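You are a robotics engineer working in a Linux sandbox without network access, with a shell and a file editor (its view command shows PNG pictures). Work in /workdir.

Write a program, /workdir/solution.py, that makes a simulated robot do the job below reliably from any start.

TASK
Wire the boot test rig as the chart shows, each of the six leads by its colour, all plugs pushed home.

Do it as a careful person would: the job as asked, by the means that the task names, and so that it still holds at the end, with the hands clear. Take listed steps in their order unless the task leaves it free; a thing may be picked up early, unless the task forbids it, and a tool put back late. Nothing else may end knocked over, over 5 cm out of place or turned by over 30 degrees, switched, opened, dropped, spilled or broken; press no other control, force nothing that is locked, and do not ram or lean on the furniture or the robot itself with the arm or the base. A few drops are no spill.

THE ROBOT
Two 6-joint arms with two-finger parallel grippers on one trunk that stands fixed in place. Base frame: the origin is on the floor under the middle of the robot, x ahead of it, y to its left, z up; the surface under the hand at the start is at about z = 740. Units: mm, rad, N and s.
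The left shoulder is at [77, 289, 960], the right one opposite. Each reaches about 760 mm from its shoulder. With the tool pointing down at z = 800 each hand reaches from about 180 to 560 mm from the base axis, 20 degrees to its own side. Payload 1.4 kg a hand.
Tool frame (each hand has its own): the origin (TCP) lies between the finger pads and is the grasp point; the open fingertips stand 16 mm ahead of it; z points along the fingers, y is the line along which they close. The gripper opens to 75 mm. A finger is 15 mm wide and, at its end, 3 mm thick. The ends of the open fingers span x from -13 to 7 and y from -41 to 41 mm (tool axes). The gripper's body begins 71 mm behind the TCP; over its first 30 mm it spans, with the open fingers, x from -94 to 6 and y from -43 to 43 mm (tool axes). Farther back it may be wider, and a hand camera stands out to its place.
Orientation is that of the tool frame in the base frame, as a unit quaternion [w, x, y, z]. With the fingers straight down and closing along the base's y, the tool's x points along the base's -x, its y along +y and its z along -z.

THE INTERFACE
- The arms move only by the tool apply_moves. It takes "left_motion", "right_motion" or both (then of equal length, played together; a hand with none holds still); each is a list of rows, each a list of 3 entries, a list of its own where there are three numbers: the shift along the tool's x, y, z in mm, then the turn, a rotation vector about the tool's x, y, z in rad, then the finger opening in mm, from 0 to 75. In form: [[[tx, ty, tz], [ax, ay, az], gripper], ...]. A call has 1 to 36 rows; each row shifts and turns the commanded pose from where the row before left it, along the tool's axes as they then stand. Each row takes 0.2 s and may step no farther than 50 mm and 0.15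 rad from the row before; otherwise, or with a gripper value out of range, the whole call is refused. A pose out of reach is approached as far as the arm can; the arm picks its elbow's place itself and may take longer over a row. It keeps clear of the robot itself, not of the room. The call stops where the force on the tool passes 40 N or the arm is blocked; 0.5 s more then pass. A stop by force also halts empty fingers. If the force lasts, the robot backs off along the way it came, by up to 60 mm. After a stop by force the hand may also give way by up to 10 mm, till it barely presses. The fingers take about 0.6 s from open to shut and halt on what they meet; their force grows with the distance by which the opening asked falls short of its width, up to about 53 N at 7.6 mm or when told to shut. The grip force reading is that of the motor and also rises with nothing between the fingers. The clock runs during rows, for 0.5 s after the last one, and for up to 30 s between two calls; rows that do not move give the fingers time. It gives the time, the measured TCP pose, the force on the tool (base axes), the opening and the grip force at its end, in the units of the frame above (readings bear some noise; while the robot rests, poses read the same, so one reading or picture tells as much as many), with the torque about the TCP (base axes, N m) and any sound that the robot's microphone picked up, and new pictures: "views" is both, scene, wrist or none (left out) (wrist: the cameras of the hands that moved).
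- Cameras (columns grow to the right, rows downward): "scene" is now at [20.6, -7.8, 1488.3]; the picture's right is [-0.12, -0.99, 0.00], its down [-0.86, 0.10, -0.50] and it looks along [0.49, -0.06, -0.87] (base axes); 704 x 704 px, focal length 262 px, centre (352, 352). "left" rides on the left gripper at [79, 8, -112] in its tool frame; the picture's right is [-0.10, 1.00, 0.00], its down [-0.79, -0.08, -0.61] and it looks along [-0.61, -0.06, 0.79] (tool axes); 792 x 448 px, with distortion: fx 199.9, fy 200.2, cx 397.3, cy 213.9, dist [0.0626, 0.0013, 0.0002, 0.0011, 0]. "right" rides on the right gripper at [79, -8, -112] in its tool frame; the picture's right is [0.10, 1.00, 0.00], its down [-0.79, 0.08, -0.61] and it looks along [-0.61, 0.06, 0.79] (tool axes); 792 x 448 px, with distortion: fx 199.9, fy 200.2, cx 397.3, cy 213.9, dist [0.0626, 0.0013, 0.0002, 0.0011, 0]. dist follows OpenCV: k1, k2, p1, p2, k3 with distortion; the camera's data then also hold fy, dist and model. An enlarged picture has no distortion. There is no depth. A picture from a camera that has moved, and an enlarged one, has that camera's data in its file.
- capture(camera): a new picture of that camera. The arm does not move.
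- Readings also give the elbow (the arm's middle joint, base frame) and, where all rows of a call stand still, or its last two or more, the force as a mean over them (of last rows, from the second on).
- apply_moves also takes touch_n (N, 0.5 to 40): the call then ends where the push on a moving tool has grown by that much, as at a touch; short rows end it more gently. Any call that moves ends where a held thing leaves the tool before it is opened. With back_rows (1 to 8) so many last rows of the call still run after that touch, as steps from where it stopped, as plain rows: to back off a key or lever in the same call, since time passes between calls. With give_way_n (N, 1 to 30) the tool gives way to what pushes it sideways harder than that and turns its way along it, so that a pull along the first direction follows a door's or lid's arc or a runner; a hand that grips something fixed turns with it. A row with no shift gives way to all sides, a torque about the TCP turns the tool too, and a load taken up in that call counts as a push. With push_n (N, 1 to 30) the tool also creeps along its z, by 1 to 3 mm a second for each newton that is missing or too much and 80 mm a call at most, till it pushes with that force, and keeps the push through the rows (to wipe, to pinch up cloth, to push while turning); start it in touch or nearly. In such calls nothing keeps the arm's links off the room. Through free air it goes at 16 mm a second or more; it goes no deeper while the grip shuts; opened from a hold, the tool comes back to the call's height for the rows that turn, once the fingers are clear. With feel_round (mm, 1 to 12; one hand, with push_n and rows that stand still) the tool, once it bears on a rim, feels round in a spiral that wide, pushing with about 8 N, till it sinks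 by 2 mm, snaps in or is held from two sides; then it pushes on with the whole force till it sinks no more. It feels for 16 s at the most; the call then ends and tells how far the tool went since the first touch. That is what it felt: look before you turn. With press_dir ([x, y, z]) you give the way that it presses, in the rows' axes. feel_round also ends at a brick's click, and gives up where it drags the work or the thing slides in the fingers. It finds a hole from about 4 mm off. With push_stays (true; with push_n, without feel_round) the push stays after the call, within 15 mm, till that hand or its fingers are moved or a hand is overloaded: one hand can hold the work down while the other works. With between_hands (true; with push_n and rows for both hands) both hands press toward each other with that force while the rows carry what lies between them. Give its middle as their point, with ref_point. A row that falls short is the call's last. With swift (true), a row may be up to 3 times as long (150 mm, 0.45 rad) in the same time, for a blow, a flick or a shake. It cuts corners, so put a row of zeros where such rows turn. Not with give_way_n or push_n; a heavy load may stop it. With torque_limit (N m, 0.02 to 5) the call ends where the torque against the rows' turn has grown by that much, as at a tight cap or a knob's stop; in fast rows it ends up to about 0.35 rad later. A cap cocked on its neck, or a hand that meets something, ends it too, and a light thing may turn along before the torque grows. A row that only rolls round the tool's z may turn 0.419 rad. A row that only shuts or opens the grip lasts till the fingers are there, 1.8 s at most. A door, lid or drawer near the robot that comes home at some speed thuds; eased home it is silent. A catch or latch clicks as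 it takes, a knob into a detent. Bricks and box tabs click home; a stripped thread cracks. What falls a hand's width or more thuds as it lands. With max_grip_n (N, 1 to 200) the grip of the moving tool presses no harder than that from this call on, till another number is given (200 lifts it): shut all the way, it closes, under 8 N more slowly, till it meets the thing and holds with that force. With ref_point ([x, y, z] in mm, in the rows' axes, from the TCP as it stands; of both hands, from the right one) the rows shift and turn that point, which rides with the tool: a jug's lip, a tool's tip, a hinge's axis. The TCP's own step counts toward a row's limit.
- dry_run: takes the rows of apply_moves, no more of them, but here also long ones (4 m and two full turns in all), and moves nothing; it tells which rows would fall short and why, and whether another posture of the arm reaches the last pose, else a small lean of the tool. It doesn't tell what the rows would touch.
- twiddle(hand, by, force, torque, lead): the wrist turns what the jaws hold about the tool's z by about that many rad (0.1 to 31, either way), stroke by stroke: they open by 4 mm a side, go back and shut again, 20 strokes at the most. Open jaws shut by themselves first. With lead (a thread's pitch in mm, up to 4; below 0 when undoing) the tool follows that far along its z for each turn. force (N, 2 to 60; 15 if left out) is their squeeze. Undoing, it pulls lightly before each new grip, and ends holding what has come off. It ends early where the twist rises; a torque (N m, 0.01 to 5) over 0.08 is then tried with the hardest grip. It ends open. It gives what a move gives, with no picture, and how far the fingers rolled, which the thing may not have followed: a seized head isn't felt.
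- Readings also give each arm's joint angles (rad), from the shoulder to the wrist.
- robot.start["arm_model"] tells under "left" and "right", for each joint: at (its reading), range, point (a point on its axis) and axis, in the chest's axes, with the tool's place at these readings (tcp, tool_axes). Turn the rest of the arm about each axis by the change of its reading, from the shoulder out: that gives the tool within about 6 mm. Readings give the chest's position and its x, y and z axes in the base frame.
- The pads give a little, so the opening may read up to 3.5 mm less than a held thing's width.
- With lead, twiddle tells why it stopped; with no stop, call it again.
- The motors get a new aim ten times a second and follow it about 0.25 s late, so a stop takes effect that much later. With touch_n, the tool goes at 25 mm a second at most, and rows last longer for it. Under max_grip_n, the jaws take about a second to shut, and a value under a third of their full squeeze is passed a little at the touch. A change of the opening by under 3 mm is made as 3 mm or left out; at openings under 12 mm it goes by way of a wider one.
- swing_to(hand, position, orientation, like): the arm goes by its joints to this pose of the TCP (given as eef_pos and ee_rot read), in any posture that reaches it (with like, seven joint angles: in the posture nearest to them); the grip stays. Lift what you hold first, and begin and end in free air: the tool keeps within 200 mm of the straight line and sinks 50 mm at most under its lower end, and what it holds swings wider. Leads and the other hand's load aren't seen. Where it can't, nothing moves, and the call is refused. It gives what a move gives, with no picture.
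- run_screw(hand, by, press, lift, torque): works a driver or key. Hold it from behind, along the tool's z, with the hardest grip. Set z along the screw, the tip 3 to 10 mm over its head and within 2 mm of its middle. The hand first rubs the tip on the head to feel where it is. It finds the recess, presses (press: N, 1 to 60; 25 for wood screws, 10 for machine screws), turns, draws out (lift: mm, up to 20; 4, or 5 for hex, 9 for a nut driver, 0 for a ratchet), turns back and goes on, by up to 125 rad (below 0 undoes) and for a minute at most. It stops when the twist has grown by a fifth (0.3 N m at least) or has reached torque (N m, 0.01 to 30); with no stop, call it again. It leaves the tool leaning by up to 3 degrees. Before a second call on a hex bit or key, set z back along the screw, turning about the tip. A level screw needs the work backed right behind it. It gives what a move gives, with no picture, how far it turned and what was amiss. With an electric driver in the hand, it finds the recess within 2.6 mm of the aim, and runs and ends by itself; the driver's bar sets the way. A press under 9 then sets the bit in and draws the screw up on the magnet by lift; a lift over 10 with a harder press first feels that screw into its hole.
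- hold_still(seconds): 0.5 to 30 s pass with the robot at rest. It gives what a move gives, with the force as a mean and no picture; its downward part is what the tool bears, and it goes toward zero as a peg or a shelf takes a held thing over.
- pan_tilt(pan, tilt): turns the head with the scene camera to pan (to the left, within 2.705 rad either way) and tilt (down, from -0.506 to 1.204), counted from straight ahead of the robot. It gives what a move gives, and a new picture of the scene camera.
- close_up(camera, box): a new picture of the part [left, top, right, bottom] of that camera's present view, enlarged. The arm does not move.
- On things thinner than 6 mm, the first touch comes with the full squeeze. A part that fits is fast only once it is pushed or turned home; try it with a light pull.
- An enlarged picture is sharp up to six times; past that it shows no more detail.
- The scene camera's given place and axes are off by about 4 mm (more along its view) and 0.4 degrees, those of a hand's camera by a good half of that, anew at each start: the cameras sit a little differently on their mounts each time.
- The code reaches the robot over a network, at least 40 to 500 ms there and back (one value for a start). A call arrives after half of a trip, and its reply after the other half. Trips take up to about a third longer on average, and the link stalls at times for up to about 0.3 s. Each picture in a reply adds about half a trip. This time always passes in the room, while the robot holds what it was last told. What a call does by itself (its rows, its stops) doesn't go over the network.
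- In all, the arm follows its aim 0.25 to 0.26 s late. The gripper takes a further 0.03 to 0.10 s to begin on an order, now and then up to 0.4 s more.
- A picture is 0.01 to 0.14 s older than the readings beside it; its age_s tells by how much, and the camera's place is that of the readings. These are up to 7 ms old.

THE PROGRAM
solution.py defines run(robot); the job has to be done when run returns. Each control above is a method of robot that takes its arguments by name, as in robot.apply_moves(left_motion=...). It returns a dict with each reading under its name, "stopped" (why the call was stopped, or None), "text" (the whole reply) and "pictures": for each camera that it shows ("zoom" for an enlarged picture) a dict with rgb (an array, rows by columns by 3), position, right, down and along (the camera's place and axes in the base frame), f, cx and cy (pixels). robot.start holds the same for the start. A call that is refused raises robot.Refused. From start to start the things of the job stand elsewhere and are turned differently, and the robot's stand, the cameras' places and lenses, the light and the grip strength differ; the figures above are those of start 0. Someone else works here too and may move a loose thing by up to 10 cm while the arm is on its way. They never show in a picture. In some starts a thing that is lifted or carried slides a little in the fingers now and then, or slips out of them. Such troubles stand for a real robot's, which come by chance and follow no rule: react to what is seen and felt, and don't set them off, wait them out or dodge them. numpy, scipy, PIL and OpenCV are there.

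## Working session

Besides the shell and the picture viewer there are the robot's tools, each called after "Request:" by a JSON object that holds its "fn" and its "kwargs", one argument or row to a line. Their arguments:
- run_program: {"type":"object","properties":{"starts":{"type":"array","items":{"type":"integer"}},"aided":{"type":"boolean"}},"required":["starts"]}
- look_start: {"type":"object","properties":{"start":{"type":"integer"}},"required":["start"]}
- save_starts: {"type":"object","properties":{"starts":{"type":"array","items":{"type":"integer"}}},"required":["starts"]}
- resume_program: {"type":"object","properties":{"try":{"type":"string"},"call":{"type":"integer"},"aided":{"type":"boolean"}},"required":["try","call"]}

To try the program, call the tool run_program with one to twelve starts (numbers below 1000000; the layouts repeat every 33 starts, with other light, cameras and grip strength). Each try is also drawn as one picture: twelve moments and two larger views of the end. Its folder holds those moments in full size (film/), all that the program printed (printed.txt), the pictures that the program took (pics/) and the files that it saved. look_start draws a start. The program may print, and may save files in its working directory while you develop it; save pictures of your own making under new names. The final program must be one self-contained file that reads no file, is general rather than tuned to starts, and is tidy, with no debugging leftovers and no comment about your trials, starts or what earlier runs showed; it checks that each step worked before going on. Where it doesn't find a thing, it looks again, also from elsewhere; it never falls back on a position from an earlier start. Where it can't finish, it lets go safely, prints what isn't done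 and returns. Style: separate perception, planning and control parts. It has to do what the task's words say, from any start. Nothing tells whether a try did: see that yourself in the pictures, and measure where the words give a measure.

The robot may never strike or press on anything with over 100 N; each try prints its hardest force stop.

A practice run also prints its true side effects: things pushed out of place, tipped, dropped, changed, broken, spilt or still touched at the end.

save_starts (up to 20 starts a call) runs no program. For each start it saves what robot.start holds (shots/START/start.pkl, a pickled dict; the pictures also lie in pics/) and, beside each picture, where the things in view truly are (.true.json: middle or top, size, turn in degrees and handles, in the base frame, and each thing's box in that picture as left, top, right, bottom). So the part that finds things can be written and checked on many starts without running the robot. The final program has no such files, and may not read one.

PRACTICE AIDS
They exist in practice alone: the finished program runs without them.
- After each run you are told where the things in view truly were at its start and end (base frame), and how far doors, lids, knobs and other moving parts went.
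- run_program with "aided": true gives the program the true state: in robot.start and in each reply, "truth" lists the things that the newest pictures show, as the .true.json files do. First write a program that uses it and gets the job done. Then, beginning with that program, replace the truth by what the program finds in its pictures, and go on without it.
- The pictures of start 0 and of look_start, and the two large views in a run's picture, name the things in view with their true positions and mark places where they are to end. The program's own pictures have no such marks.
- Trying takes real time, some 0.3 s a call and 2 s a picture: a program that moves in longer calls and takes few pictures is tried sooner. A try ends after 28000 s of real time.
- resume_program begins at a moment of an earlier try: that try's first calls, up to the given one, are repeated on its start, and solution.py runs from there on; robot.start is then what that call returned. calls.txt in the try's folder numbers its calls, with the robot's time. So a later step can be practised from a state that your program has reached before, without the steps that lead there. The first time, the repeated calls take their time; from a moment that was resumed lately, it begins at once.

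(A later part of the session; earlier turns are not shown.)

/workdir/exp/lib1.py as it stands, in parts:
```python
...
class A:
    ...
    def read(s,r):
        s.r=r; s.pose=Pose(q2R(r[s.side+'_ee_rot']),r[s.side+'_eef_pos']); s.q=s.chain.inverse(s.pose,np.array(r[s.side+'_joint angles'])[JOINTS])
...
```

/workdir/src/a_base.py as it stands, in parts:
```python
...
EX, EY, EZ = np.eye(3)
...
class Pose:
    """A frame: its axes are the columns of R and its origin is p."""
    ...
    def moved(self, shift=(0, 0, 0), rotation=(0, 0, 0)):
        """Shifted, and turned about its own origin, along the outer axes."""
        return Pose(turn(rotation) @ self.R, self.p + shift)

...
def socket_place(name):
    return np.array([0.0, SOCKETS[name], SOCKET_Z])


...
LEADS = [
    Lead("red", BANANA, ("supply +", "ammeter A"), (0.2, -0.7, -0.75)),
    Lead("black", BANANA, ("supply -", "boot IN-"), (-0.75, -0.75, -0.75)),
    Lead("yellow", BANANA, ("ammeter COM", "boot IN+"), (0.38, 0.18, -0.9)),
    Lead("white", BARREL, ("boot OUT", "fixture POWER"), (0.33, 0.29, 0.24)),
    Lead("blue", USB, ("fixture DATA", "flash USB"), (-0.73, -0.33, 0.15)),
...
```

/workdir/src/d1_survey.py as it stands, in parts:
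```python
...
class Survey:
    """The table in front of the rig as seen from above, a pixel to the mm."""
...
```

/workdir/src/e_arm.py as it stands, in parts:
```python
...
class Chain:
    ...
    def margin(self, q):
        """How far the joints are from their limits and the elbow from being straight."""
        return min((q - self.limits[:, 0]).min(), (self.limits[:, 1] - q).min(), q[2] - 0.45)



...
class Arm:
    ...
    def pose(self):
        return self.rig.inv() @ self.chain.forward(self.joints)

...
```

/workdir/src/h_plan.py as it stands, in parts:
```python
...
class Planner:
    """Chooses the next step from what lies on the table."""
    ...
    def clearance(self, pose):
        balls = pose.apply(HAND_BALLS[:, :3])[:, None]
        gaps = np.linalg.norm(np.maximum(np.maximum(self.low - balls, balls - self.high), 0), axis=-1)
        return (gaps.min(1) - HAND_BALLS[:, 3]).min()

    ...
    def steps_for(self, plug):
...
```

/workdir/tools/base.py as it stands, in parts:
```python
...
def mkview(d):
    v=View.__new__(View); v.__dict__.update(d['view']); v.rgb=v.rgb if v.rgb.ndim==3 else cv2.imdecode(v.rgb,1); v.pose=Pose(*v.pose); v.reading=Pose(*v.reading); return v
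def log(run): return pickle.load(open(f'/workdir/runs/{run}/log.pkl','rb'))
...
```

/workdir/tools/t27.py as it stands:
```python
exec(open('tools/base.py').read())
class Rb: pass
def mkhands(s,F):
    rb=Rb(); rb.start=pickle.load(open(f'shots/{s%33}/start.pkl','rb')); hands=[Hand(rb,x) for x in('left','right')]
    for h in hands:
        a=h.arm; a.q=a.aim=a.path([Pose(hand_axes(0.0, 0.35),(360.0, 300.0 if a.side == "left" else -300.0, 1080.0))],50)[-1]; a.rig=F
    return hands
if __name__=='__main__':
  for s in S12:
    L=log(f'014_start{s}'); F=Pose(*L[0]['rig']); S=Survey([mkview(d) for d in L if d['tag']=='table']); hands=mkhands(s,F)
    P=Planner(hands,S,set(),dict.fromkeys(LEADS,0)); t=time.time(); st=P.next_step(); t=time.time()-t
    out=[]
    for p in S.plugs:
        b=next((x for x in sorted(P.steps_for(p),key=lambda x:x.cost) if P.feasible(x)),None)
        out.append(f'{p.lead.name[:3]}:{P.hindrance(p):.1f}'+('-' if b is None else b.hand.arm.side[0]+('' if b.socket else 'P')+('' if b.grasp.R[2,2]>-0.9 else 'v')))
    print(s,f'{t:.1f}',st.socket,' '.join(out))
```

```bash
cd /workdir && cat runs/017_start29/trace.txt | cut -c1-260; cat runs/017_start29/printed.txt; grep -E "^(survey|==|  FAILED)" runs/017_start0/trace.txt | cut -c1-400
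```

```text
survey#1 red(-154,262,-28;1.03) red(-124,315,-28;1.00) bla(-63,217,-4;1.01) bla(-75,161,-8;1.00) yel(-74,80,-28;1.03) yel(-103,28,-28;1.01) whi(-32,-154,8;1.07) whi(-42,-93,12;1.05) blu(-115,-141,0;1.03) blu(-114,-201,0;1.01) gre(-58,-334,16;1.06) gre(-42,-392
== white at [ -32.14 -154.05] yaw 8 right cost 0.77 tilt 30 back False -> fixture POWER
    look#3 t=14.9 ok=True p=[ -55.94 -154.98  131.3 ] corr=[-0.15  2.65  3.35] [ 0.05 -4.12 -1.55] w=28.6
    look#4 t=18.7 ok=True p=[ -52.92 -156.83   45.45] corr=[ 1.15 -0.36 -2.48] [ 0.08 -0.11 -0.16] w=28.6
    fit#5 barrel m=0.91 p=[ -35.18 -153.77    5.71] d=[-2.98  0.7  -0.36] [-0.02 -0.32  1.87]
    look#6 t=26.0 ok=True p=[ -59.31 -160.84   36.71] corr=[ 0.08 -0.15  0.3 ] [-0.07  0.06  0.11] w=12.5
    fit#7 barrel m=0.80 p=[ -38.01 -158.6    28.33] d=[-0.21 -1.56  1.36] [-0.13 -0.34 -0.42]
    look#8 t=30.1 ok=True p=[-56.54 -59.11  41.92] corr=[-1.58  1.26 -2.01] [0.03 0.38 0.07] w=12.5
    fit#9 barrel m=0.77 p=[-35.16 -60.16  33.54] d=[-0.02  0.06 -0.01] [0.15 0.04 0.22]
    look#11 t=33.8 ok=True p=[-37.18 -69.73  39.89] corr=[-1.34 -1.46  0.31] [-0.08  0.04 -0.11] w=12.5
      tip err [-6.04 -3.15 -2.69] [-0.56  0.7  -0.02]
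    look#13 t=36.6 ok=True p=[-32.22 -66.    43.53] corr=[ 0.12 -0.42 -0.31] [0.07 0.04 0.06] w=12.3
      tip err [-0.99  0.66  1.27] [ 0.16  0.09 -0.06]
    look#15 t=39.5 ok=True p=[-32.57 -66.3   43.18] corr=[-0.09  0.14 -0.16] [-0.06 -0.07 -0.06] w=12.3
      tip err [-1.31  0.45  1.02] [ 0.06 -0.11  0.12]
    push 2 tip=[  1.79 -67.91  35.34] rot=[ 0.02 -0.05  0.2 ] f=[-7.3, -1.5, 1.8]
    push 5 tip=[  4.26 -67.1   35.52] rot=[0.1  0.14 0.49] f=[-8.5, -1.2, 1.5]
    look#16 t=43.3 ok=True p=[-28.17 -67.02  44.14] corr=[-1.2  -0.96  0.32] [-0.22  0.17  0.17] w=12.3
      tip err [ 3.04 -0.    1.75] [-0.12  0.32  0.67]
    fit#17 barrel m=0.74 p=[ -6.88 -68.15  34.77] d=[-0.11 -0.04 -1.03] [-1.85  4.28  0.02]
    push 10 tip=[  6.02 -68.11  33.91] rot=[-0.27  2.42  0.65] f=[-8.0, 1.3, 4.9]
    push 15 tip=[  7.93 -68.09  33.85] rot=[-0.19  2.11  0.4 ] f=[-14.1, -1.1, 1.7]
    !! 49.1 ['heard: snap'] None
    push 20 tip=[ 13.1  -68.27  34.27] rot=[0.37 0.88 0.18] f=[-15.0, 1.9, 0.1]
    look#18 t=54.8 ok=True p=[-33.07 -70.14  67.5 ] corr=[1.44 1.72 1.1 ] [ 0.15 -0.14 -0.11] w=28.3
    fit#19 barrel m=0.82 p=[  0.04 -68.06  34.05] d=[ 3.04 -0.06  0.05] [-1.67  1.04  0.95]
survey#20 red(-154,263,-28;1.03) red(-124,315,-28;1.00) bla(-63,217,-4;1.01) bla(-75,161,-8;1.00) yel(-74,80,-28;1.03) yel(-103,28,-28;1.02) whi(-41,-93,-12;1.02) whi(-104,-116,-140;0.54) blu(-114,-201,0;1.01) blu(-111,-132,-4;0.82) gre(-58,-334,16;1.06) gre(-
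survey#22 red(-154,263,-28;1.03) red(-124,315,-28;1.00) bla(-62,217,-4;1.01) bla(-75,161,-8;1.00) yel(-74,80,-28;1.03) yel(-103,28,-28;1.02) whi(-41,-93,-12;1.02) whi(-104,-116,-140;0.54) blu(-114,-201,0;1.00) blu(-111,-132,-4;0.82) gre(-58,-334,16;1.06) gre(-
survey#24 red(-154,263,-28;1.03) red(-124,315,-28;1.00) bla(-62,217,-4;1.01) bla(-75,161,-8;1.00) yel(-74,80,-28;1.03) yel(-103,28,-28;1.02) whi(-41,-93,-12;1.02) whi(-104,-116,-140;0.55) blu(-114,-201,0;1.01) blu(-111,-132,-4;0.82) gre(-58,-334,16;1.05) gre(-
Not plugged home: supply +, supply -, ammeter A, ammeter COM, boot IN-, boot IN+, boot OUT, fixture DATA, fixture AUDIO, flash USB, speaker IN
survey#1 red(-84,354,20;1.02) red(-62,299,20;1.02) bla(-110,172,-20;0.97) bla(-87,227,-20;0.92) yel(-52,32,-4;1.03) yel(-46,92,-4;1.01) whi(-52,-10,4;1.03) whi(-47,-71,4;1.00) blu(-124,-185,8;0.97) blu(-113,-245,8;0.95) gre(-129,-300,32;1.05) gre(-98,-351,32;1.02)
== white at [-47.05 -70.69] yaw 4 right cost 0.44 tilt 30 back False -> fixture POWER
survey#18 red(-84,354,20;1.02) red(-62,299,20;1.01) bla(-109,172,-20;0.98) bla(-87,227,-20;0.92) yel(-52,32,-4;1.03) yel(-46,92,-4;1.01) whi(-51,-10,4;1.01) whi(-24,-70,8;0.59) blu(-124,-185,8;0.98) blu(-113,-245,8;0.95) gre(-129,-300,32;1.05) gre(-97,-351,32;1.02)
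== white at [-51.37 -10.48] yaw 4 right cost -0.96 tilt 30 back False -> boot OUT
survey#32 red(-84,354,20;1.02) red(-62,299,20;1.02) bla(-109,172,-20;0.97) bla(-87,227,-20;0.92) yel(-52,32,-4;1.02) yel(-46,92,-4;1.01) whi(-24,-4,0;0.60) blu(-124,-185,8;0.97) blu(-113,-245,8;0.95) gre(-129,-300,32;1.05) gre(-97,-351,32;1.02)
== yellow at [-45.89  91.88] yaw -4 left cost 0.70 tilt 30 back False -> ammeter COM
survey#49 red(-84,354,20;1.02) red(-62,299,20;1.01) bla(-87,227,-20;0.91) bla(-119,178,-16;0.84) yel(-53,26,-32;1.01) yel(-143,174,172;0.63) whi(-24,-4,0;0.61) blu(-124,-185,8;0.97) blu(-113,-245,8;0.95) gre(-129,-300,32;1.05) gre(-98,-351,32;1.02)
== yellow at [-52.82  25.65] yaw -32 left cost 0.64 tilt 30 back False -> boot IN+
survey#65 red(-84,354,20;1.02) red(-62,299,20;1.01) bla(-110,172,-20;0.96) bla(-87,227,-20;0.92) whi(-24,-4,0;0.61) blu(-124,-185,8;0.97) blu(-113,-245,8;0.95) gre(-129,-300,32;1.05) gre(-98,-351,32;1.02)
== blue at [-113.33 -244.79] yaw 8 right cost 0.94 tilt 30 back False -> flash USB
survey#96 red(-84,354,20;1.02) red(-62,299,20;1.01) bla(-110,172,-20;0.97) bla(-87,227,-20;0.92) whi(-24,-4,0;0.61) blu(-121,-165,60;0.94) gre(-98,-351,32;1.02) gre(-128,-300,28;1.01)
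== blue at [-121.37 -164.8 ] yaw 60 right cost -0.44 tilt 30 back False -> fixture DATA
survey#114 red(-84,354,20;1.02) red(-62,299,20;1.02) bla(-110,172,-20;0.98) bla(-87,227,-20;0.92) whi(-24,-4,0;0.61) gre(-129,-300,32;1.05) gre(-97,-351,32;1.02)
== red at [-84.01 354.48] yaw 20 left cost 1.32 tilt 30 back False -> supply +
survey#131 red(-49,293,20;1.05) bla(-111,171,-28;0.94) bla(-88,228,-36;0.87) whi(-24,-4,0;0.62) gre(-129,-300,32;1.05) gre(-98,-351,32;1.02)
== red at [-49.22 292.83] yaw 20 left cost -0.00 tilt 30 back False -> ammeter A
survey#147 red(-135,243,-76;0.69) red(-123,236,172;0.61) bla(-75,167,-56;0.98) bla(-119,169,-40;0.81) whi(-24,-4,0;0.61) gre(-129,-300,32;1.04) gre(-98,-351,32;1.02)
== green at [ -98.08 -351.25] yaw 32 right cost 1.47 tilt 30 back False -> speaker IN
survey#162 red(-135,243,-76;0.69) red(-123,236,172;0.61) bla(-75,167,-56;0.97) bla(-118,168,-40;0.83) whi(-24,-4,0;0.61) gre(-127,-269,56;1.02) gre(-114,-416,-128;0.63)
== green at [-127.26 -269.18] yaw 56 right cost 0.25 tilt 30 back False -> fixture AUDIO
survey#178 red(-135,243,-76;0.69) red(-123,236,172;0.61) bla(-75,167,-56;0.97) bla(-120,167,-44;0.81) whi(-24,-4,0;0.61)
== black at [-120.29  167.29] yaw -44 left cost 2.35 tilt 30 back False -> boot IN-
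survey#194 red(-125,215,-68;0.56) bla(-52,170,-48;0.89) bla(-143,131,-64;0.58) whi(-24,-4,0;0.61)
survey#196 red(-123,214,-64;0.54) bla(-52,170,-48;0.89) bla(-143,131,-64;0.58) whi(-24,-4,0;0.61)
survey#198 red(-123,214,-64;0.54) bla(-52,170,-48;0.89) bla(-143,131,-64;0.57) whi(-24,-4,0;0.61)
```

```bash
cd /workdir && grep -E "^(survey|==|  FAILED)" runs/017_start6/trace.txt | cut -c1-400; echo; grep -E "^(survey|==|  FAILED)" runs/017_start21/trace.txt | cut -c1-300 | head -70
```

```text
survey#1 red(-153,296,-8;1.04) red(-160,238,-4;1.04) bla(-133,190,16;1.04) bla(-115,133,16;1.02) yel(-34,132,-12;1.03) yel(-46,74,-12;1.02) whi(-123,-21,8;1.08) whi(-114,-79,12;1.08) blu(-81,-143,-4;1.01) blu(-84,-203,-4;0.99) gre(-92,-360,-32;1.07) gre(-60,-310,-32;1.07)
== blue at [ -81.35 -142.55] yaw -4 right cost 0.72 tilt 30 back False -> fixture DATA
survey#16 red(-153,296,-8;1.04) red(-160,238,-4;1.04) bla(-133,190,16;1.04) bla(-115,133,16;1.02) yel(-34,132,-12;1.03) yel(-46,74,-12;1.02) whi(-123,-21,8;1.08) whi(-113,-79,12;0.78) blu(-80,-211,-36;1.02) blu(-175,-81,-176;0.52) gre(-92,-360,-32;1.07) gre(-60,-310,-32;1.07)
== blue at [ -79.73 -211.04] yaw -36 right cost -0.75 tilt 30 back False -> flash USB
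survey#36 red(-153,296,-8;1.04) red(-160,238,-4;1.04) bla(-133,190,16;1.04) bla(-115,133,16;1.02) yel(-34,132,-12;1.03) yel(-46,74,-12;1.02) whi(-123,-21,8;1.08) whi(-114,-79,12;1.08) blu(-151,-170,104;0.52) gre(-92,-360,-32;1.07) gre(-60,-310,-32;1.07)
== green at [ -91.85 -360.4 ] yaw -32 right cost 0.79 tilt 30 back False -> speaker IN
survey#50 red(-153,296,-8;1.04) red(-160,238,-4;1.04) bla(-133,190,16;1.04) bla(-115,133,16;1.02) yel(-34,132,-12;1.03) yel(-46,74,-12;1.02) whi(-123,-21,8;1.08) whi(-114,-79,12;1.08) blu(-154,-187,-124;0.51) gre(-43,-294,0;1.04) gre(-123,-378,-156;0.61)
== green at [ -43. -294.] yaw 0 right cost -0.44 tilt 30 back False -> fixture AUDIO
survey#64 red(-153,296,-8;1.04) red(-160,238,-4;1.03) bla(-133,190,16;1.04) bla(-115,133,16;1.02) yel(-34,132,-12;1.03) yel(-46,74,-12;1.02) whi(-123,-21,8;1.08) whi(-114,-79,12;1.08) blu(-155,-183,-128;0.50) gre(-119,-221,-152;0.62)
== white at [-113.77  -79.04] yaw 12 right cost 0.94 tilt 30 back False -> fixture POWER
survey#78 red(-153,296,-8;1.04) red(-160,238,-4;1.04) bla(-133,190,16;1.04) bla(-115,133,16;1.02) yel(-34,132,-12;1.03) yel(-46,74,-12;1.02) whi(-125,8,56;1.04) whi(-77,-87,56;0.59) blu(-155,-183,-128;0.50) gre(-24,-177,20;0.63) gre(-119,-221,-152;0.62)
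== white at [-124.58    7.83] yaw 56 right cost -0.39 tilt 30 back False -> boot OUT
survey#92 red(-153,296,-8;1.04) red(-160,238,-4;1.04) bla(-133,190,16;1.04) bla(-115,133,16;1.02) yel(-34,132,-12;1.03) yel(-46,74,-12;1.02) blu(-155,-183,-128;0.50) gre(-119,-221,-152;0.62)
== yellow at [-33.69 132.28] yaw -12 left cost 1.02 tilt 30 back False -> ammeter COM
survey#111 red(-153,296,-8;1.04) red(-160,238,-4;1.03) bla(-133,190,16;1.03) bla(-115,133,16;1.01) yel(-43,74,-4;1.02) blu(-155,-183,-128;0.50) gre(-24,-177,20;0.63) gre(-119,-222,-152;0.62)
== yellow at [-43.04  73.59] yaw -4 right cost -0.12 tilt 30 back False -> boot IN+
survey#143 red(-153,296,-8;1.04) red(-160,238,-4;1.03) bla(-112,131,20;1.05) bla(-133,190,16;1.03) yel(-154,113,124;0.54) yel(-152,127,-140;0.51) blu(-155,-183,-128;0.50) gre(-24,-177,20;0.63) gre(-119,-221,-152;0.62)
== black at [-112.23  130.7 ] yaw 20 right cost 6.38 tilt 23 back False -> (array([-70.  ,  93.  ,   6.06]), 0)
survey#150 red(-153,296,-8;1.04) red(-160,238,-4;1.04) bla(-132,195,32;1.03) bla(-68,92,4;1.01) yel(-148,79,156;0.60) whi(-22,-6,0;0.57) blu(-155,-183,-128;0.50) gre(-119,-222,-152;0.62)
survey#152 red(-153,296,-8;1.04) red(-160,238,-4;1.03) bla(-132,195,32;1.02) bla(-68,92,4;1.01) yel(-148,79,156;0.59) blu(-155,-183,-128;0.50) gre(-24,-177,20;0.63) gre(-119,-221,-152;0.62)
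survey#154 red(-153,296,-8;1.04) red(-160,238,-4;1.03) bla(-132,195,32;1.03) bla(-68,92,4;1.01) yel(-148,79,156;0.60) blu(-155,-183,-128;0.50) gre(-119,-222,-152;0.62)

survey#1 red(-142,294,-24;0.99) red(-116,348,-24;0.95) bla(-42,122,0;1.02) bla(-42,182,0;1.01) yel(-127,53,-8;1.05) yel(-117,113,-8;1.00) whi(-80,-26,20;1.08) whi(-59,-82,20;1.08) blu(-139,-265,-32;1.01) blu(-109,-214,-32;1.01) gre(-35,-292,0;1.08) gre(-38,-232,0;1.07)
== white at [-80.11 -26.25] yaw 20 left cost 0.70 tilt 30 back False -> boot OUT
survey#16 red(-142,294,-24;0.99) red(-116,348,-24;0.95) bla(-42,122,0;1.02) bla(-41,182,0;1.00) yel(-127,53,-8;1.05) yel(-117,113,-8;0.99) whi(-54,-93,-20;1.08) blu(-139,-265,-32;1.01) blu(-109,-214,-32;1.01) gre(-35,-292,0;1.08) gre(-38,-232,0;1.07)
== white at [-53.6  -93.07] yaw -20 right cost -0.75 tilt 30 back False -> fixture POWER
  FAILED Failed("the plug doesn't show between the fingers")
survey#30 red(-142,294,-24;0.99) red(-116,348,-24;0.95) bla(-42,122,0;1.02) bla(-41,182,0;1.01) yel(-127,53,-8;1.05) yel(-117,113,-8;0.99) whi(-55,-76,-20;1.08) blu(-139,-265,-32;1.01) blu(-109,-214,-32;1.01) gre(-35,-292,0;1.08) gre(-38,-232,0;1.07)
== white at [-55.15 -75.76] yaw -20 left cost -0.08 tilt 30 back False -> fixture POWER
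survey#46 red(-142,294,-24;0.99) red(-116,348,-24;0.95) bla(-42,122,0;1.02) bla(-41,182,0;1.00) yel(-127,53,-8;1.05) yel(-117,113,-8;0.99) whi(-21,-1,0;0.62) whi(-21,-67,0;0.58) blu(-139,-265,-32;1.01) blu(-109,-214,-32;1.01) gre(-35,-292,0;1.08) gre(-38,-232,0;1.07)
== black at [-42.12 121.79] yaw 0 left cost 1.07 tilt 30 back False -> boot IN-
survey#63 red(-142,294,-24;0.99) red(-116,348,-24;0.95) bla(-39,189,20;1.05) yel(-127,53,-8;1.05) yel(-118,112,-8;1.03) whi(-21,-1,0;0.62) whi(-21,-67,0;0.59) blu(-139,-265,-32;1.01) blu(-109,-214,-32;1.01) gre(-35,-292,0;1.08) gre(-38,-232,0;1.07)
== black at [-39.35 188.93] yaw 20 left cost -0.00 tilt 30 back False -> supply -
survey#77 red(-142,294,-24;0.99) red(-116,348,-24;0.95) yel(-127,53,-8;1.05) yel(-118,112,-8;1.04) whi(-21,-0,0;0.62) whi(-21,-67,0;0.59) blu(-139,-265,-32;1.01) blu(-109,-214,-32;1.01) gre(-35,-292,0;1.08) gre(-38,-232,0;1.07)
== yellow at [-126.72   52.99] yaw -8 left cost 1.04 tilt 30 back False -> boot IN+
survey#94 red(-142,294,-24;0.99) red(-116,348,-24;0.95) yel(-118,139,56;1.00) yel(-139,-18,-144;0.56) whi(-21,-1,0;0.62) whi(-21,-67,0;0.59) blu(-139,-265,-32;1.01) blu(-109,-214,-32;1.01) gre(-35,-292,0;1.08) gre(-38,-232,0;1.07)
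== yellow at [-118.    139.11] yaw 56 left cost -0.51 tilt 30 back False -> ammeter COM
survey#108 red(-142,294,-24;0.99) red(-116,348,-24;0.95) yel(-151,83,-100;0.57) yel(-125,143,-164;0.56) whi(-21,-0,0;0.62) whi(-21,-67,0;0.59) blu(-139,-265,-32;1.01) blu(-109,-214,-32;1.01) gre(-35,-292,0;1.08) gre(-38,-232,0;1.07)
== green at [ -35.12 -292.04] yaw 0 right cost 1.73 tilt 30 back False -> speaker IN
survey#125 red(-142,294,-24;0.99) red(-116,348,-24;0.95) yel(-149,79,-96;0.57) yel(-125,143,-164;0.56) whi(-21,-0,0;0.62) whi(-21,-67,0;0.59) blu(-132,-278,-28;1.03) blu(-109,-214,-32;1.00) gre(-36,-230,0;1.05)
== red at [-141.58  293.75] yaw -24 left cost 3.46 tilt 30 back False -> ammeter A
survey#142 red(-109,374,60;1.01) red(-135,192,-160;0.59) yel(-149,79,-96;0.57) yel(-125,143,-164;0.56) whi(-21,-0,0;0.62) whi(-21,-67,0;0.59) blu(-132,-278,-28;1.03) blu(-109,-214,-32;1.00) gre(-36,-230,0;1.05)
== red at [-109.49  373.94] yaw 60 left cost -0.56 tilt 30 back False -> supply +
  FAILED Failed("the plug isn't where it was")
survey#146 red(-109,374,60;1.01) red(-135,192,-160;0.59) bla(30,418,-116;0.79) bla(-128,193,116;0.53) yel(-149,79,-96;0.57) yel(-125,143,-164;0.56) whi(-21,-1,0;0.62) whi(-21,-67,0;0.59) blu(-132,-278,-28;1.03) blu(-109,-214,-32;1.00) gre(-36,-230,0;1.05)
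== red at [-109.48  373.96] yaw 60 left cost 0.14 tilt 30 back False -> supply +
  FAILED Failed("the plug isn't where it was")
survey#150 red(-109,374,60;1.01) red(-135,192,-160;0.59) bla(-121,167,-92;0.54) yel(-149,79,-96;0.57) yel(-125,143,-164;0.57) whi(-21,-0,0;0.62) whi(-21,-67,0;0.59) blu(-132,-278,-28;1.03) blu(-109,-214,-32;1.00) gre(-36,-230,0;1.05)
== red at [-109.49  373.93] yaw 60 left cost 0.84 tilt 30 back False -> supply +
  FAILED Failed("the plug isn't where it was")
survey#154 red(-110,374,60;1.01) red(-135,192,-160;0.59) bla(-120,167,-92;0.54) yel(-125,143,-164;0.57) yel(-149,80,-96;0.56) whi(-21,-0,0;0.62) whi(-21,-67,0;0.59) blu(-132,-278,-28;1.03) blu(-109,-214,-32;1.00) gre(-36,-230,0;1.05)
== red at [-109.5   373.92] yaw 60 left cost 1.54 tilt 30 back False -> supply +
  FAILED Failed("the plug isn't where it was")
survey#158 red(-109,374,60;1.01) red(-135,192,-160;0.59) bla(-120,167,-92;0.54) yel(-149,79,-96;0.57) yel(-125,143,-164;0.57) whi(-21,-0,0;0.62) whi(-21,-67,0;0.59) blu(-132,-278,-28;1.03) blu(-109,-214,-32;1.00) gre(-36,-230,0;1.05)
== red at [-109.5   373.92] yaw 60 left cost 2.24 tilt 30 back False -> supply +
  FAILED Failed("the plug isn't where it was")
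survey#162 red(-109,374,60;1.01) red(-190,236,132;0.62) bla(-120,167,-92;0.54) yel(-125,143,-164;0.57) yel(-149,80,-96;0.56) whi(-21,-0,0;0.62) whi(-21,-67,0;0.59) blu(-132,-278,-28;1.03) blu(-109,-214,-32;1.00) gre(-36,-230,0;1.05)
== red at [-109.47  373.98] yaw 60 left cost 2.94 tilt 30 back False -> supply +
  FAILED Failed("the plug isn't where it was")
survey#166 red(-109,374,60;1.01) red(-190,236,132;0.62) bla(-120,167,-92;0.54) yel(-149,79,-96;0.57) yel(-125,143,-164;0.57) whi(-21,-0,0;0.62) whi(-21,-67,0;0.59) blu(-132,-278,-28;1.03) blu(-109,-214,-32;1.00) gre(-36,-230,0;1.05)
== red at [-109.49  373.94] yaw 60 left cost 3.64 tilt 30 back False -> supply +
survey#182 red(-140,241,-84;0.60) red(-135,237,168;0.59) yel(-149,80,-96;0.57) yel(-125,143,-164;0.56) whi(-21,-0,0;0.62) whi(-21,-67,0;0.59) blu(-132,-278,-28;1.03) blu(-109,-214,-32;1.00) gre(-36,-230,0;1.05)
== blue at [-108.51 -214.19] yaw -32 left cost 6.66 tilt 23 back False -> (array([ -70. , -120. ,    4.5]), 0)
survey#190 red(-140,241,-84;0.60) red(-135,237,168;0.59) yel(-149,79,-96;0.57) yel(-125,143,-164;0.56) whi(-21,-0,0;0.62) whi(-21,-67,0;0.59) blu(-67,-119,0;1.01) blu(-132,-284,-44;1.01) gre(-34,-229,0;1.06)
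== blue at [ -67.17 -119.34] yaw 0 left cost 5.88 tilt 23 back False -> (array([ -70. , -120. ,    4.5]), 0)
survey#197 red(-140,241,-84;0.60) red(-135,237,168;0.59) yel(-151,83,-100;0.57) yel(-125,143,-164;0.56) whi(-21,-0,0;0.62) whi(-21,-67,0;0.59) blu(-69,-117,0;1.02) blu(-132,-284,-44;1.00) gre(-34,-229,0;1.06)
== blue at [ -69.35 -116.51] yaw 0 left cost 5.89 tilt 23 back False -> (array([ -70. , -120. ,    4.5]), 0)
survey#204 red(-140,241,-84;0.60) red(-135,237,168;0.59) yel(-151,83,-100;0.57) yel(-125,143,-164;0.56) whi(-21,-0,0;0.63) whi(-21,-67,0;0.59) blu(-67,-118,0;1.00) blu(-132,-284,-44;1.00) gre(-34,-229,0;1.06)
== blue at [ -66.62 -118.32] yaw 0 left cost 5.88 tilt 23 back False -> (array([ -70. , -120. ,    4.5]), 0)
survey#211 red(-140,241,-84;0.60) red(-135,237,168;0.59) yel(-149,79,-96;0.57) yel(-125,143,-164;0.56) whi(-21,-0,0;0.63) whi(-21,-67,0;0.58) blu(-68,-119,0;1.03) blu(-132,-284,-44;1.00) gre(-34,-229,0;1.06)
== blue at [ -68.33 -118.93] yaw 0 left cost 5.89 tilt 23 back False -> (array([ -70. , -120. ,    4.5]), 0)
survey#218 red(-140,241,-84;0.60) red(-135,237,168;0.59) yel(-151,83,-100;0.57) yel(-125,143,-164;0.56) whi(-21,-1,0;0.62) whi(-21,-67,0;0.58) blu(-68,-118,0;1.03) blu(-132,-284,-44;1.00) gre(-34,-229,0;1.06)
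== blue at [ -68.06 -118.3 ] yaw 0 left cost 5.89 tilt 23 back False -> (array([ -70. , -120. ,    4.5]), 0)
survey#225 red(-140,241,-84;0.60) red(-135,237,168;0.59) yel(-149,79,-96;0.57) yel(-125,143,-164;0.56) whi(-21,-0,0;0.63) whi(-21,-67,0;0.59) blu(-68,-115,4;1.01) blu(-132,-284,-44;1.00) gre(-34,-229,0;1.06)
== blue at [ -68.04 -114.52] yaw 4 left cost 5.88 tilt 23 back False -> (array([ -70. , -120. ,    4.5]), 0)
survey#232 red(-140,241,-84;0.60) red(-135,237,168;0.59) yel(-149,79,-96;0.57) yel(-125,143,-164;0.56) whi(-21,-0,0;0.63) whi(-21,-67,0;0.59) blu(-67,-117,0;1.01) blu(-132,-284,-44;1.00) gre(-34,-229,0;1.07)
== blue at [ -67.19 -116.55] yaw 0 left cost 5.88 tilt 23 back False -> (array([ -70. , -120. ,    4.5]), 0)
survey#239 red(-140,241,-84;0.60) red(-135,237,168;0.59) yel(-149,79,-96;0.57) yel(-125,143,-164;0.56) whi(-21,-1,0;0.62) whi(-21,-67,0;0.58) blu(-132,-284,-44;1.01) blu(-68,-114,0;1.01) gre(-34,-229,0;1.06)
== blue at [ -68.12 -113.59] yaw 0 left cost 5.88 tilt 23 back False -> (array([ -70. , -120. ,    4.5]), 0)
survey#246 red(-140,241,-84;0.60) red(-135,237,168;0.59) yel(-149,79,-96;0.57) yel(-125,143,-164;0.56) whi(-21,-0,0;0.63) whi(-21,-67,0;0.59) blu(-67,-115,0;1.01) blu(-132,-284,-44;1.01) gre(-34,-229,0;1.07)
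== blue at [ -67.17 -115.05] yaw 0 left cost 5.87 tilt 23 back False -> (array([ -70. , -120. ,    4.5]), 0)
survey#253 red(-140,241,-84;0.60) red(-135,237,168;0.59) yel(-149,79,-96;0.57) yel(-125,143,-164;0.56) whi(-21,-0,0;0.63) whi(-21,-67,0;0.58) blu(-70,-111,4;1.03) blu(-132,-284,-44;1.00) gre(-34,-229,0;1.07)
== blue at [ -70.27 -111.14] yaw 4 left cost 5.89 tilt 23 back False -> (array([ -70. , -120. ,    4.5]), 0)
survey#260 red(-140,241,-84;0.60) red(-135,237,168;0.59) yel(-149,79,-96;0.57) yel(-125,143,-164;0.56) whi(-21,-0,0;0.62) whi(-21,-67,0;0.58) blu(-70,-110,4;1.01) blu(-132,-284,-44;1.01) gre(-34,-229,0;1.06)
== blue at [ -70.27 -109.69] yaw 4 left cost 5.89 tilt 23 back False -> (array([ -70. , -120. ,    4.5]), 0)
survey#267 red(-140,241,-84;0.60) red(-135,237,168;0.59) yel(-149,80,-96;0.57) yel(-125,143,-164;0.56) whi(-21,-0,0;0.63) whi(-21,-67,0;0.59) blu(-69,-115,0;1.00) blu(-132,-284,-44;1.00) gre(-34,-229,0;1.07)
== blue at [ -69.04 -115.49] yaw 0 left cost 5.89 tilt 23 back False -> (array([ -70. , -120. ,    4.5]), 0)
survey#274 red(-140,241,-84;0.60) red(-135,237,168;0.59) yel(-149,79,-96;0.57) yel(-125,143,-164;0.56) whi(-21,-0,0;0.62) whi(-21,-67,0;0.59) blu(-72,-107,4;1.02) blu(-132,-284,-44;1.01) gre(-34,-229,0;1.07)
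== blue at [ -72.16 -106.95] yaw 4 left cost 5.90 tilt 23 back False -> (array([ -70. , -120. ,    4.5]), 0)
survey#281 red(-140,241,-84;0.60) red(-135,237,168;0.59) yel(-151,83,-100;0.57) yel(-125,143,-164;0.56) whi(-21,-1,0;0.62) whi(-21,-67,0;0.59) blu(-71,-111,4;1.02) blu(-131,-284,-44;1.01) gre(-34,-229,0;1.07)
== blue at [ -70.86 -110.94] yaw 4 left cost 5.90 tilt 23 back False -> (array([ -70. , -120. ,    4.5]), 0)
survey#288 red(-140,241,-84;0.60) red(-135,237,168;0.59) yel(-151,83,-100;0.57) yel(-125,143,-164;0.56) whi(-21,-0,0;0.63) whi(-21,-67,0;0.59) blu(-69,-106,4;1.02) blu(-131,-284,-44;1.01) gre(-34,-229,0;1.07)
```

```bash
cd /workdir && cat > tools/t28.py <<'E'
exec(open('tools/t27.py').read().split("if __name__")[0])
s=29;L=log('017_start29');F=Pose(*L[0]['rig']);n=20
taken={'fixture POWER'}
S=Survey([mkview(d) for d in L[n:n+2]],taken); hands=mkhands(s,F)
print(F.p,math.degrees(F.yaw))
P=Planner(hands,S,taken,dict.fromkeys(LEADS,0))
for p in S.plugs:
    for st in sorted(P.steps_for(p),key=lambda x:x.cost)[:4]:
        start=st.plug.pose@st.grasp; end=(st.place or Pose(None,socket_place(st.socket)))@st.grasp
        lifted=[start.moved(h*EZ) for h in (115,0,55)]
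        a=st.hand.arm
        try:
            path=a.path([*lifted,end.moved((-25,0,30)),end,end.moved(90*EZ)],70); m=np.array([a.chain.margin(j) for j in path]); mm=(m.min(),path[m.argmin()])
        except Halted as e: mm=e
        print(p.lead.name,p.pose.p[:2],a.side,st.socket,round(P.clearance(start),1),mm)
print(hands[0].arm.chain.limits)
E
python tools/t28.py; sed -n 1,40p runs/017_start29/calls.txt | cut -c1-200
```

```text
[546.43  10.59 740.  ] -0.27125766558904996
red [-153.77  262.81] left ammeter A 97.7 (np.float64(0.16164765206485043), array([-0.  ,  0.02,  1.39,  1.37,  1.57, -0.  ]))
red [-153.77  262.81] left ammeter A 118.5 (np.float64(0.16164765206485043), array([-0.  ,  0.02,  1.39,  1.37,  1.57, -0.  ]))
red [-153.77  262.81] right ammeter A 97.7 out of reach
red [-153.77  262.81] right ammeter A 118.5 out of reach
red [-124.18  315.44] left supply + 45.1 (np.float64(0.16164765206485043), array([-0.  ,  0.02,  1.39,  1.37,  1.57, -0.  ]))
red [-124.18  315.44] left supply + 67.9 (np.float64(0.16164765206485043), array([-0.  ,  0.02,  1.39,  1.37,  1.57, -0.  ]))
red [-124.18  315.44] right supply + 45.1 out of reach
red [-124.18  315.44] right supply + 67.9 out of reach
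black [-62.49 216.79] left supply - 69.7 (np.float64(0.16164765206485043), array([-0.  ,  0.02,  1.39,  1.37,  1.57, -0.  ]))
black [-62.49 216.79] left supply - 63.8 (np.float64(0.16164765206485043), array([-0.  ,  0.02,  1.39,  1.37,  1.57, -0.  ]))
black [-62.49 216.79] right supply - 69.7 out of reach
black [-62.49 216.79] right supply - 63.8 out of reach
black [-75.23 161.24] left boot IN- 81.2 (np.float64(0.16164765206485043), array([-0.  ,  0.02,  1.39,  1.37,  1.57, -0.  ]))
black [-75.23 161.24] left boot IN- 68.4 (np.float64(0.16164765206485043), array([-0.  ,  0.02,  1.39,  1.37,  1.57, -0.  ]))
black [-75.23 161.24] right boot IN- 81.2 out of reach
black [-75.23 161.24] right boot IN- 68.4 out of reach
yellow [-73.89  80.34] left ammeter COM 73.0 (np.float64(0.16164765206485043), array([-0.  ,  0.02,  1.39,  1.37,  1.57, -0.  ]))
yellow [-73.89  80.34] left ammeter COM 65.2 (np.float64(0.16164765206485043), array([-0.  ,  0.02,  1.39,  1.37,  1.57, -0.  ]))
yellow [-73.89  80.34] right ammeter COM 73.0 out of reach
yellow [-73.89  80.34] right ammeter COM 65.2 out of reach
yellow [-102.71   27.73] left boot IN+ 99.8 (np.float64(0.16164765206485043), array([-0.  ,  0.02,  1.39,  1.37,  1.57, -0.  ]))
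yellow [-102.71   27.73] right boot IN+ 99.8 out of reach
yellow [-102.71   27.73] left boot IN+ 80.4 (np.float64(0.16164765206485043), array([-0.  ,  0.02,  1.39,  1.37,  1.57, -0.  ]))
yellow [-102.71   27.73] right boot IN+ 80.4 out of reach
white [-41.04 -92.78] right boot OUT -5.0 (np.float64(0.16131159722161237), array([0.  , 0.02, 1.39, 1.37, 1.57, 0.  ]))
white [-41.04 -92.78] left boot OUT -5.0 (np.float64(0.16164765206485043), array([-0.  ,  0.02,  1.39,  1.37,  1.57, -0.  ]))
white [-41.04 -92.78] right boot OUT -9.7 out of reach
white [-41.04 -92.78] left boot OUT -9.7 out of reach
white [-103.86 -115.65] right boot OUT -2.4 out of reach
white [-103.86 -115.65] left boot OUT -2.4 out of reach
white [-103.86 -115.65] right boot OUT 21.9 out of reach
white [-103.86 -115.65] left boot OUT 21.9 out of reach
blue [-114. -201.] right flash USB 120.0 (np.float64(0.16131159722161237), array([0.  , 0.02, 1.39, 1.37, 1.57, 0.  ]))
blue [-114. -201.] right flash USB 94.7 (np.float64(0.16131159722161237), array([0.  , 0.02, 1.39, 1.37, 1.57, 0.  ]))
blue [-114. -201.] left flash USB 120.0 out of reach
blue [-114. -201.] left flash USB 94.7 out of reach
blue [-111.5  -132.22] right fixture DATA 74.7 (np.float64(0.16131159722161237), array([0.  , 0.02, 1.39, 1.37, 1.57, 0.  ]))
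blue [-111.5  -132.22] right fixture DATA 68.9 (np.float64(0.16131159722161237), array([0.  , 0.02, 1.39, 1.37, 1.57, 0.  ]))
blue [-111.5  -132.22] left fixture DATA 74.7 out of reach
blue [-111.5  -132.22] left fixture DATA 68.9 out of reach
green [ -58.18 -334.13] right fixture AUDIO 61.6 (np.float64(0.16131159722161237), array([0.  , 0.02, 1.39, 1.37, 1.57, 0.  ]))
green [ -58.18 -334.13] right fixture AUDIO 58.6 (np.float64(0.16131159722161237), array([0.  , 0.02, 1.39, 1.37, 1.57, 0.  ]))
green [ -58.18 -334.13] left fixture AUDIO 61.6 out of reach
green [ -58.18 -334.13] left fixture AUDIO 58.6 out of reach
green [ -41.61 -391.89] right speaker IN 23.8 (np.float64(0.16131159722161237), array([0.  , 0.02, 1.39, 1.37, 1.57, 0.  ]))
green [ -41.61 -391.89] right speaker IN 26.2 (np.float64(0.16131159722161237), array([0.  , 0.02, 1.39, 1.37, 1.57, 0.  ]))
green [ -41.61 -391.89] left speaker IN 23.8 out of reach
green [ -41.61 -391.89] left speaker IN 26.2 out of reach
[[-2.58  3.02]
 [-1.54  2.06]
 [ 0.03  3.05]
 [-1.54  1.54]
 [ 0.03  3.11]
 [-2.06  2.06]]
1 2.8 s apply_moves
2 6.1 s apply_moves
3 7.2 s pan_tilt
4 7.4 s capture
5 8.1 s close_up
6 8.3 s close_up
7 8.4 s close_up
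8 8.7 s close_up
9 9.2 s close_up
10 9.4 s close_up
11 14.9 s apply_moves
12 18.7 s apply_moves
13 19.6 s close_up
14 22.3 s apply_moves
15 23.8 s apply_moves
16 26.0 s apply_moves
17 26.6 s close_up
18 30.1 s apply_moves
19 31.0 s close_up
20 33.8 s apply_moves
21 36.6 s apply_moves
22 39.5 s apply_moves
23 41.6 s apply_moves
24 43.3 s apply_moves
25 44.0 s close_up
26 45.9 s apply_moves
27 47.5 s apply_moves
28 49.1 s apply_moves
29 51.2 s apply_moves
30 52.6 s apply_moves
31 54.8 s apply_moves
32 55.4 s close_up
33 59.8 s apply_moves
34 59.9 s close_up
35 60.1 s close_up
36 82.7 s close_up
37 82.8 s close_up
38 105.7 s close_up
39 105.9 s close_up
```

```bash
cd /workdir && sed -n '/^survey#16 /,/^survey#46/p' runs/017_start21/trace.txt | cut -c1-200; sed -n '/^survey#142 /,/^survey#182/p' runs/017_start21/trace.txt | grep -v survey | cut -c1-200
```

```text
survey#16 red(-142,294,-24;0.99) red(-116,348,-24;0.95) bla(-42,122,0;1.02) bla(-41,182,0;1.00) yel(-127,53,-8;1.05) yel(-117,113,-8;0.99) whi(-54,-93,-20;1.08) blu(-139,-265,-32;1.01) blu(-109,-214,-
== white at [-53.6  -93.07] yaw -20 right cost -0.75 tilt 30 back False -> fixture POWER
    look#18 t=68.2 ok=True p=[-70.89 -73.37 127.04] corr=[ 5.78 12.93  0.3 ] [ 0.56 -1.86 -0.01] w=29.4
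    look#19 t=71.8 ok=True p=[-73.67 -85.32  48.46] corr=[-0.66 -0.01  0.76] [ 0.04 -0.21  0.03] w=29.4
    fit#20 barrel m=0.89 p=[-57.25 -92.88   6.54] d=[-3.49 -1.07  0.48] [12.7  -0.47 -1.29]
    look#21 t=79.8 ok=True p=[-81.13 -85.49  35.25] corr=[ 0.25 -0.73  0.36] [-0.   0.1  0.1] w=11.8
    fit#22 barrel m=0.78 p=[-60.06 -93.31  25.36] d=[-0.33  0.57 -0.33] [13.44 -0.47 -0.06]
    look#23 t=84.7 ok=True p=[-52.53 -67.14  42.19] corr=[ 1.03  0.85 -0.05] [ 0.11 -0.    0.03] w=11.8
    fit#24 barrel m=0.79 p=[-29.75 -66.37  32.09] d=[ 0.33 -0.03 -0.16] [ 0.41 -0.08 -0.12]
    look#26 t=88.5 ok=True p=[-36.   -68.45  44.46] corr=[-0.08 -0.22  0.07] [-0.05  0.01  0.05] w=11.8
      tip err [-3.41  0.12  0.28] [-0.25  0.28 -0.05]
    push 2 tip=[  2.28 -68.37  34.9 ] rot=[ 0.09 -0.21 -0.  ] f=[-7.9, -4.3, 1.2]
    push 5 tip=[  5.09 -68.48  35.44] rot=[-0.15 -0.06  0.2 ] f=[-10.8, -4.1, 1.2]
    look#27 t=92.8 ok=True p=[-28.14 -68.81  45.29] corr=[-0.58  0.4  -0.13] [0.02 0.1  0.17] w=11.5
      tip err [4.49 0.02 1.25] [-0.13  0.05  0.37]
    fit#28 barrel m=0.55 p=[ -5.1  -66.78  33.48] d=[ 0.23  0.81 -2.03] [20.21  4.31  0.81]
    fit#29 barrel m=0.49 p=[  5.46 -66.66  29.22] d=[10.8  -0.13 -6.17] [17.94  1.25  1.  ]
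  FAILED Failed("the plug doesn't show between the fingers")
survey#30 red(-142,294,-24;0.99) red(-116,348,-24;0.95) bla(-42,122,0;1.02) bla(-41,182,0;1.01) yel(-127,53,-8;1.05) yel(-117,113,-8;0.99) whi(-55,-76,-20;1.08) blu(-139,-265,-32;1.01) blu(-109,-214,-
== white at [-55.15 -75.76] yaw -20 left cost -0.08 tilt 30 back False -> fixture POWER
    look#32 t=113.5 ok=True p=[-80.2  -65.9   47.13] corr=[-2.42  4.91  0.55] [ 0.16  0.23 -0.07] w=28.3
    fit#33 barrel m=0.90 p=[-58.87 -75.85   6.98] d=[-3.47 -1.35  0.92] [11.68 -0.46 -1.63]
    look#34 t=121.5 ok=True p=[-81.14 -65.82  37.32] corr=[-0.23  1.1  -1.29] [0.14 0.05 0.11] w=12.0
    fit#35 barrel m=0.76 p=[-60.   -74.48  25.58] d=[ 0.29 -0.06 -1.36] [11.16 -0.48 -0.23]
    look#36 t=126.4 ok=True p=[-51.2  -72.09  46.67] corr=[ 2.15 -3.53  2.38] [-0.3  -0.35 -0.09] w=12.0
    fit#37 barrel m=0.74 p=[-28.45 -72.34  35.19] d=[-0.17 -0.01  0.09] [ 0.24 -0.   -0.13]
    look#39 t=130.2 ok=True p=[-34.93 -69.98  45.81] corr=[ 0.14 -1.57 -0.29] [0.2  0.15 0.06] w=12.0
      tip err [-2.41 -1.97  0.23] [ 0.31 -0.04  0.13]
    look#41 t=133.4 ok=True p=[-34.39 -67.8   45.02] corr=[-0.27  0.14 -0.04] [-0.01  0.06 -0.06] w=12.0
      tip err [-1.88  0.14 -0.58] [-0.26  0.    0.21]
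    push 2 tip=[  1.3  -66.54  33.79] rot=[ 0.04  0.27 -0.07] f=[-7.3, 3.4, 1.1]
    push 5 tip=[  3.85 -65.24  33.94] rot=[ 0.57  0.64 -0.1 ] f=[-9.8, 3.9, 0.9]
    look#42 t=137.5 ok=True p=[-28.64 -67.86  46.  ] corr=[-0.11 -2.69  0.1 ] [-0.19 -0.11 -0.17] w=12.0
      tip err [ 3.76 -0.06  0.09] [ 0.39  0.53 -0.27]
    fit#43 barrel m=0.72 p=[ -6.23 -68.    34.28] d=[-0.18  0.03  0.09] [0.34 0.02 0.08]
    push 10 tip=[  6.69 -65.96  35.01] rot=[ 0.48  0.08 -0.05] f=[-13.6, 3.1, 0.3]
    !! 142.3 ['heard: snap'] None
    push 15 tip=[ 12.58 -63.87  36.04] rot=[ 0.27 -0.62  0.35] f=[-20.7, 3.9, -0.4]
    push 20 tip=[ 14.28 -62.08  36.52] rot=[ 0.48 -0.69  0.5 ] f=[-26.8, 5.6, 1.0]
    look#44 t=150.2 ok=True p=[-31.07 -60.53  71.64] corr=[ 0.49  2.41 -1.32] [ 0.09 -0.01  0.22] w=28.0
    fit#45 barrel m=0.90 p=[ -0.27 -67.97  34.17] d=[2.73 0.03 0.17] [12.02 -0.07 -0.12]
survey#46 red(-142,294,-24;0.99) red(-116,348,-24;0.95) bla(-42,122,0;1.02) bla(-41,182,0;1.00) yel(-127,53,-8;1.05) yel(-117,113,-8;0.99) whi(-21,-1,0;0.62) whi(-21,-67,0;0.58) blu(-139,-265,-32;1.01
== red at [-109.49  373.94] yaw 60 left cost -0.56 tilt 30 back False -> supply +
    look#144 t=475.6 ok=True p=[-99.28 349.14  39.5 ] corr=[21.22 -5.77 -9.71] [ 0.82 -3.    4.51] w=28.3
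    fit#145 banana m=0.31 p=[-108.18  370.16    6.67] d=[-2.62 -3.02  0.61] [29.38 -0.76  5.5 ]
  FAILED Failed("the plug isn't where it was")
== red at [-109.48  373.96] yaw 60 left cost 0.14 tilt 30 back False -> supply +
    look#148 t=489.8 ok=True p=[-124.13  333.49   42.09] corr=[ -3.44 -21.77  -5.24] [ 2.57 -1.57  6.5 ] w=28.3
    fit#149 banana m=0.30 p=[-111.96  361.96    5.07] d=[-11.63  -3.85  -0.99] [13.96  1.03 10.72]
  FAILED Failed("the plug isn't where it was")
== red at [-109.49  373.93] yaw 60 left cost 0.84 tilt 30 back False -> supply +
    look#152 t=504.0 ok=True p=[-127.54  341.87   55.91] corr=[ -7.32 -13.69   7.51] [ 2.22 -0.02  2.99] w=28.3
    fit#153 banana m=0.20 p=[-111.56  361.54    4.83] d=[-11.76  -4.41  -1.23] [ 6.87  3.1  10.31]
  FAILED Failed("the plug isn't where it was")
== red at [-109.5   373.92] yaw 60 left cost 1.54 tilt 30 back False -> supply +
    look#156 t=518.0 ok=True p=[-132.75  359.29   61.84] corr=[-12.88   3.98  12.41] [ 0.54  0.47 -3.26] w=28.3
    fit#157 banana m=0.27 p=[-108.5   364.77    4.08] d=[-7.43 -5.45 -1.98] [0.59 0.65 9.84]
  FAILED Failed("the plug isn't where it was")
== red at [-109.5   373.92] yaw 60 left cost 2.24 tilt 30 back False -> supply +
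    look#160 t=531.7 ok=True p=[-125.45  355.79   52.29] corr=[-6.01 -1.07  3.23] [-0.12  0.59  1.87] w=28.3
    fit#161 banana m=0.20 p=[-110.03  366.32    6.66] d=[-6.85 -3.34  0.6 ] [-16.85   2.7    1.32]
  FAILED Failed("the plug isn't where it was")
== red at [-109.47  373.98] yaw 60 left cost 2.94 tilt 30 back False -> supply +
    look#164 t=545.9 ok=True p=[-122.07  357.84   50.8 ] corr=[-1.52  1.92  1.77] [ 0.4   0.2  -0.24] w=28.3
    fit#165 banana m=0.27 p=[-114.34  363.09    5.63] d=[-11.86  -1.23  -0.43] [ 5.41  2.38 11.07]
  FAILED Failed("the plug isn't where it was")
== red at [-109.49  373.94] yaw 60 left cost 3.64 tilt 30 back False -> supply +
    look#168 t=560.0 ok=True p=[-111.68  376.78   49.07] corr=[ 8.02 23.71 -3.03] [-3.25  0.04 -9.85] w=28.3
    fit#169 banana m=0.73 p=[-117.63  362.23    7.6 ] d=[-14.22   1.19   1.54] [-7.49  1.88  3.  ]
    look#170 t=573.2 ok=True p=[-123.88  348.39   37.68] corr=[ 4.76  6.27 -4.39] [-1.74  0.59 -2.57] w=12.0
    fit#171 banana m=0.81 p=[-112.48  367.34   25.59] d=[ 0.26 -0.05  0.27] [-8.34 -2.18 -1.  ]
    look#172 t=579.7 ok=True p=[-53.36 343.86  51.03] corr=[2.29 3.99 2.55] [ 0.45 -0.31 -0.6 ] w=12.0
    fit#173 banana m=0.86 p=[-31.47 343.55  39.32] d=[-0.3   0.08  0.24] [-0.07 -0.11  0.27]
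    look#175 t=583.7 ok=True p=[-38.39 341.84  46.19] corr=[0.44 0.83 0.35] [-0.21  0.12 -0.1 ] w=12.0
      tip err [-0.8   1.56  0.11] [-0.02  0.21 -0.15]
    look#177 t=586.8 ok=True p=[-39.35 341.05  47.01] corr=[ 0.5 -0.3 -0.3] [0.03 0.23 0.06] w=12.0
      tip err [-1.73  0.82  1.02] [-0.    0.05 -0.09]
    push 2 tip=[  0.83 339.85  34.75] rot=[-0.06  0.02  0.33] f=[-5.1, -0.4, 0.6]
    push 5 tip=[  5.18 339.24  34.31] rot=[-0.08 -0.41  0.12] f=[-8.6, -2.1, -0.4]
    look#178 t=591.0 ok=True p=[-33.   340.27  45.64] corr=[-0.47  0.92 -0.34] [ 0.06  0.25 -0.18] w=12.0
      tip err [ 4.66  0.05 -0.2 ] [-0.01 -0.17 -0.06]
    fit#179 banana m=0.87 p=[-11.09 340.02  33.8 ] d=[ 0.11 -0.05  0.03] [-0.45 -0.06 -0.16]
    push 10 tip=[ 10.98 339.13  34.77] rot=[ 0.08 -0.77 -0.18] f=[-12.8, -0.1, 1.2]
    push 15 tip=[ 13.65 338.36  35.28] rot=[-0.29 -0.29 -0.02] f=[-20.1, -0.1, 1.5]
    !! 597.5 ['heard: snap'] None
    push 20 tip=[ 18.56 338.12  36.47] rot=[-0.16 -0.85 -0.09] f=[-22.1, -0.8, -0.1]
    look#180 t=603.7 ok=True p=[-29.99 339.    70.32] corr=[ 0.47 -0.61 -1.26] [ 0.06 -0.26  0.07] w=28.0
    fit#181 banana m=0.95 p=[ -0.21 340.13  33.75] d=[ 2.79  0.13 -0.25] [-9.52 -0.48 -0.11]
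```

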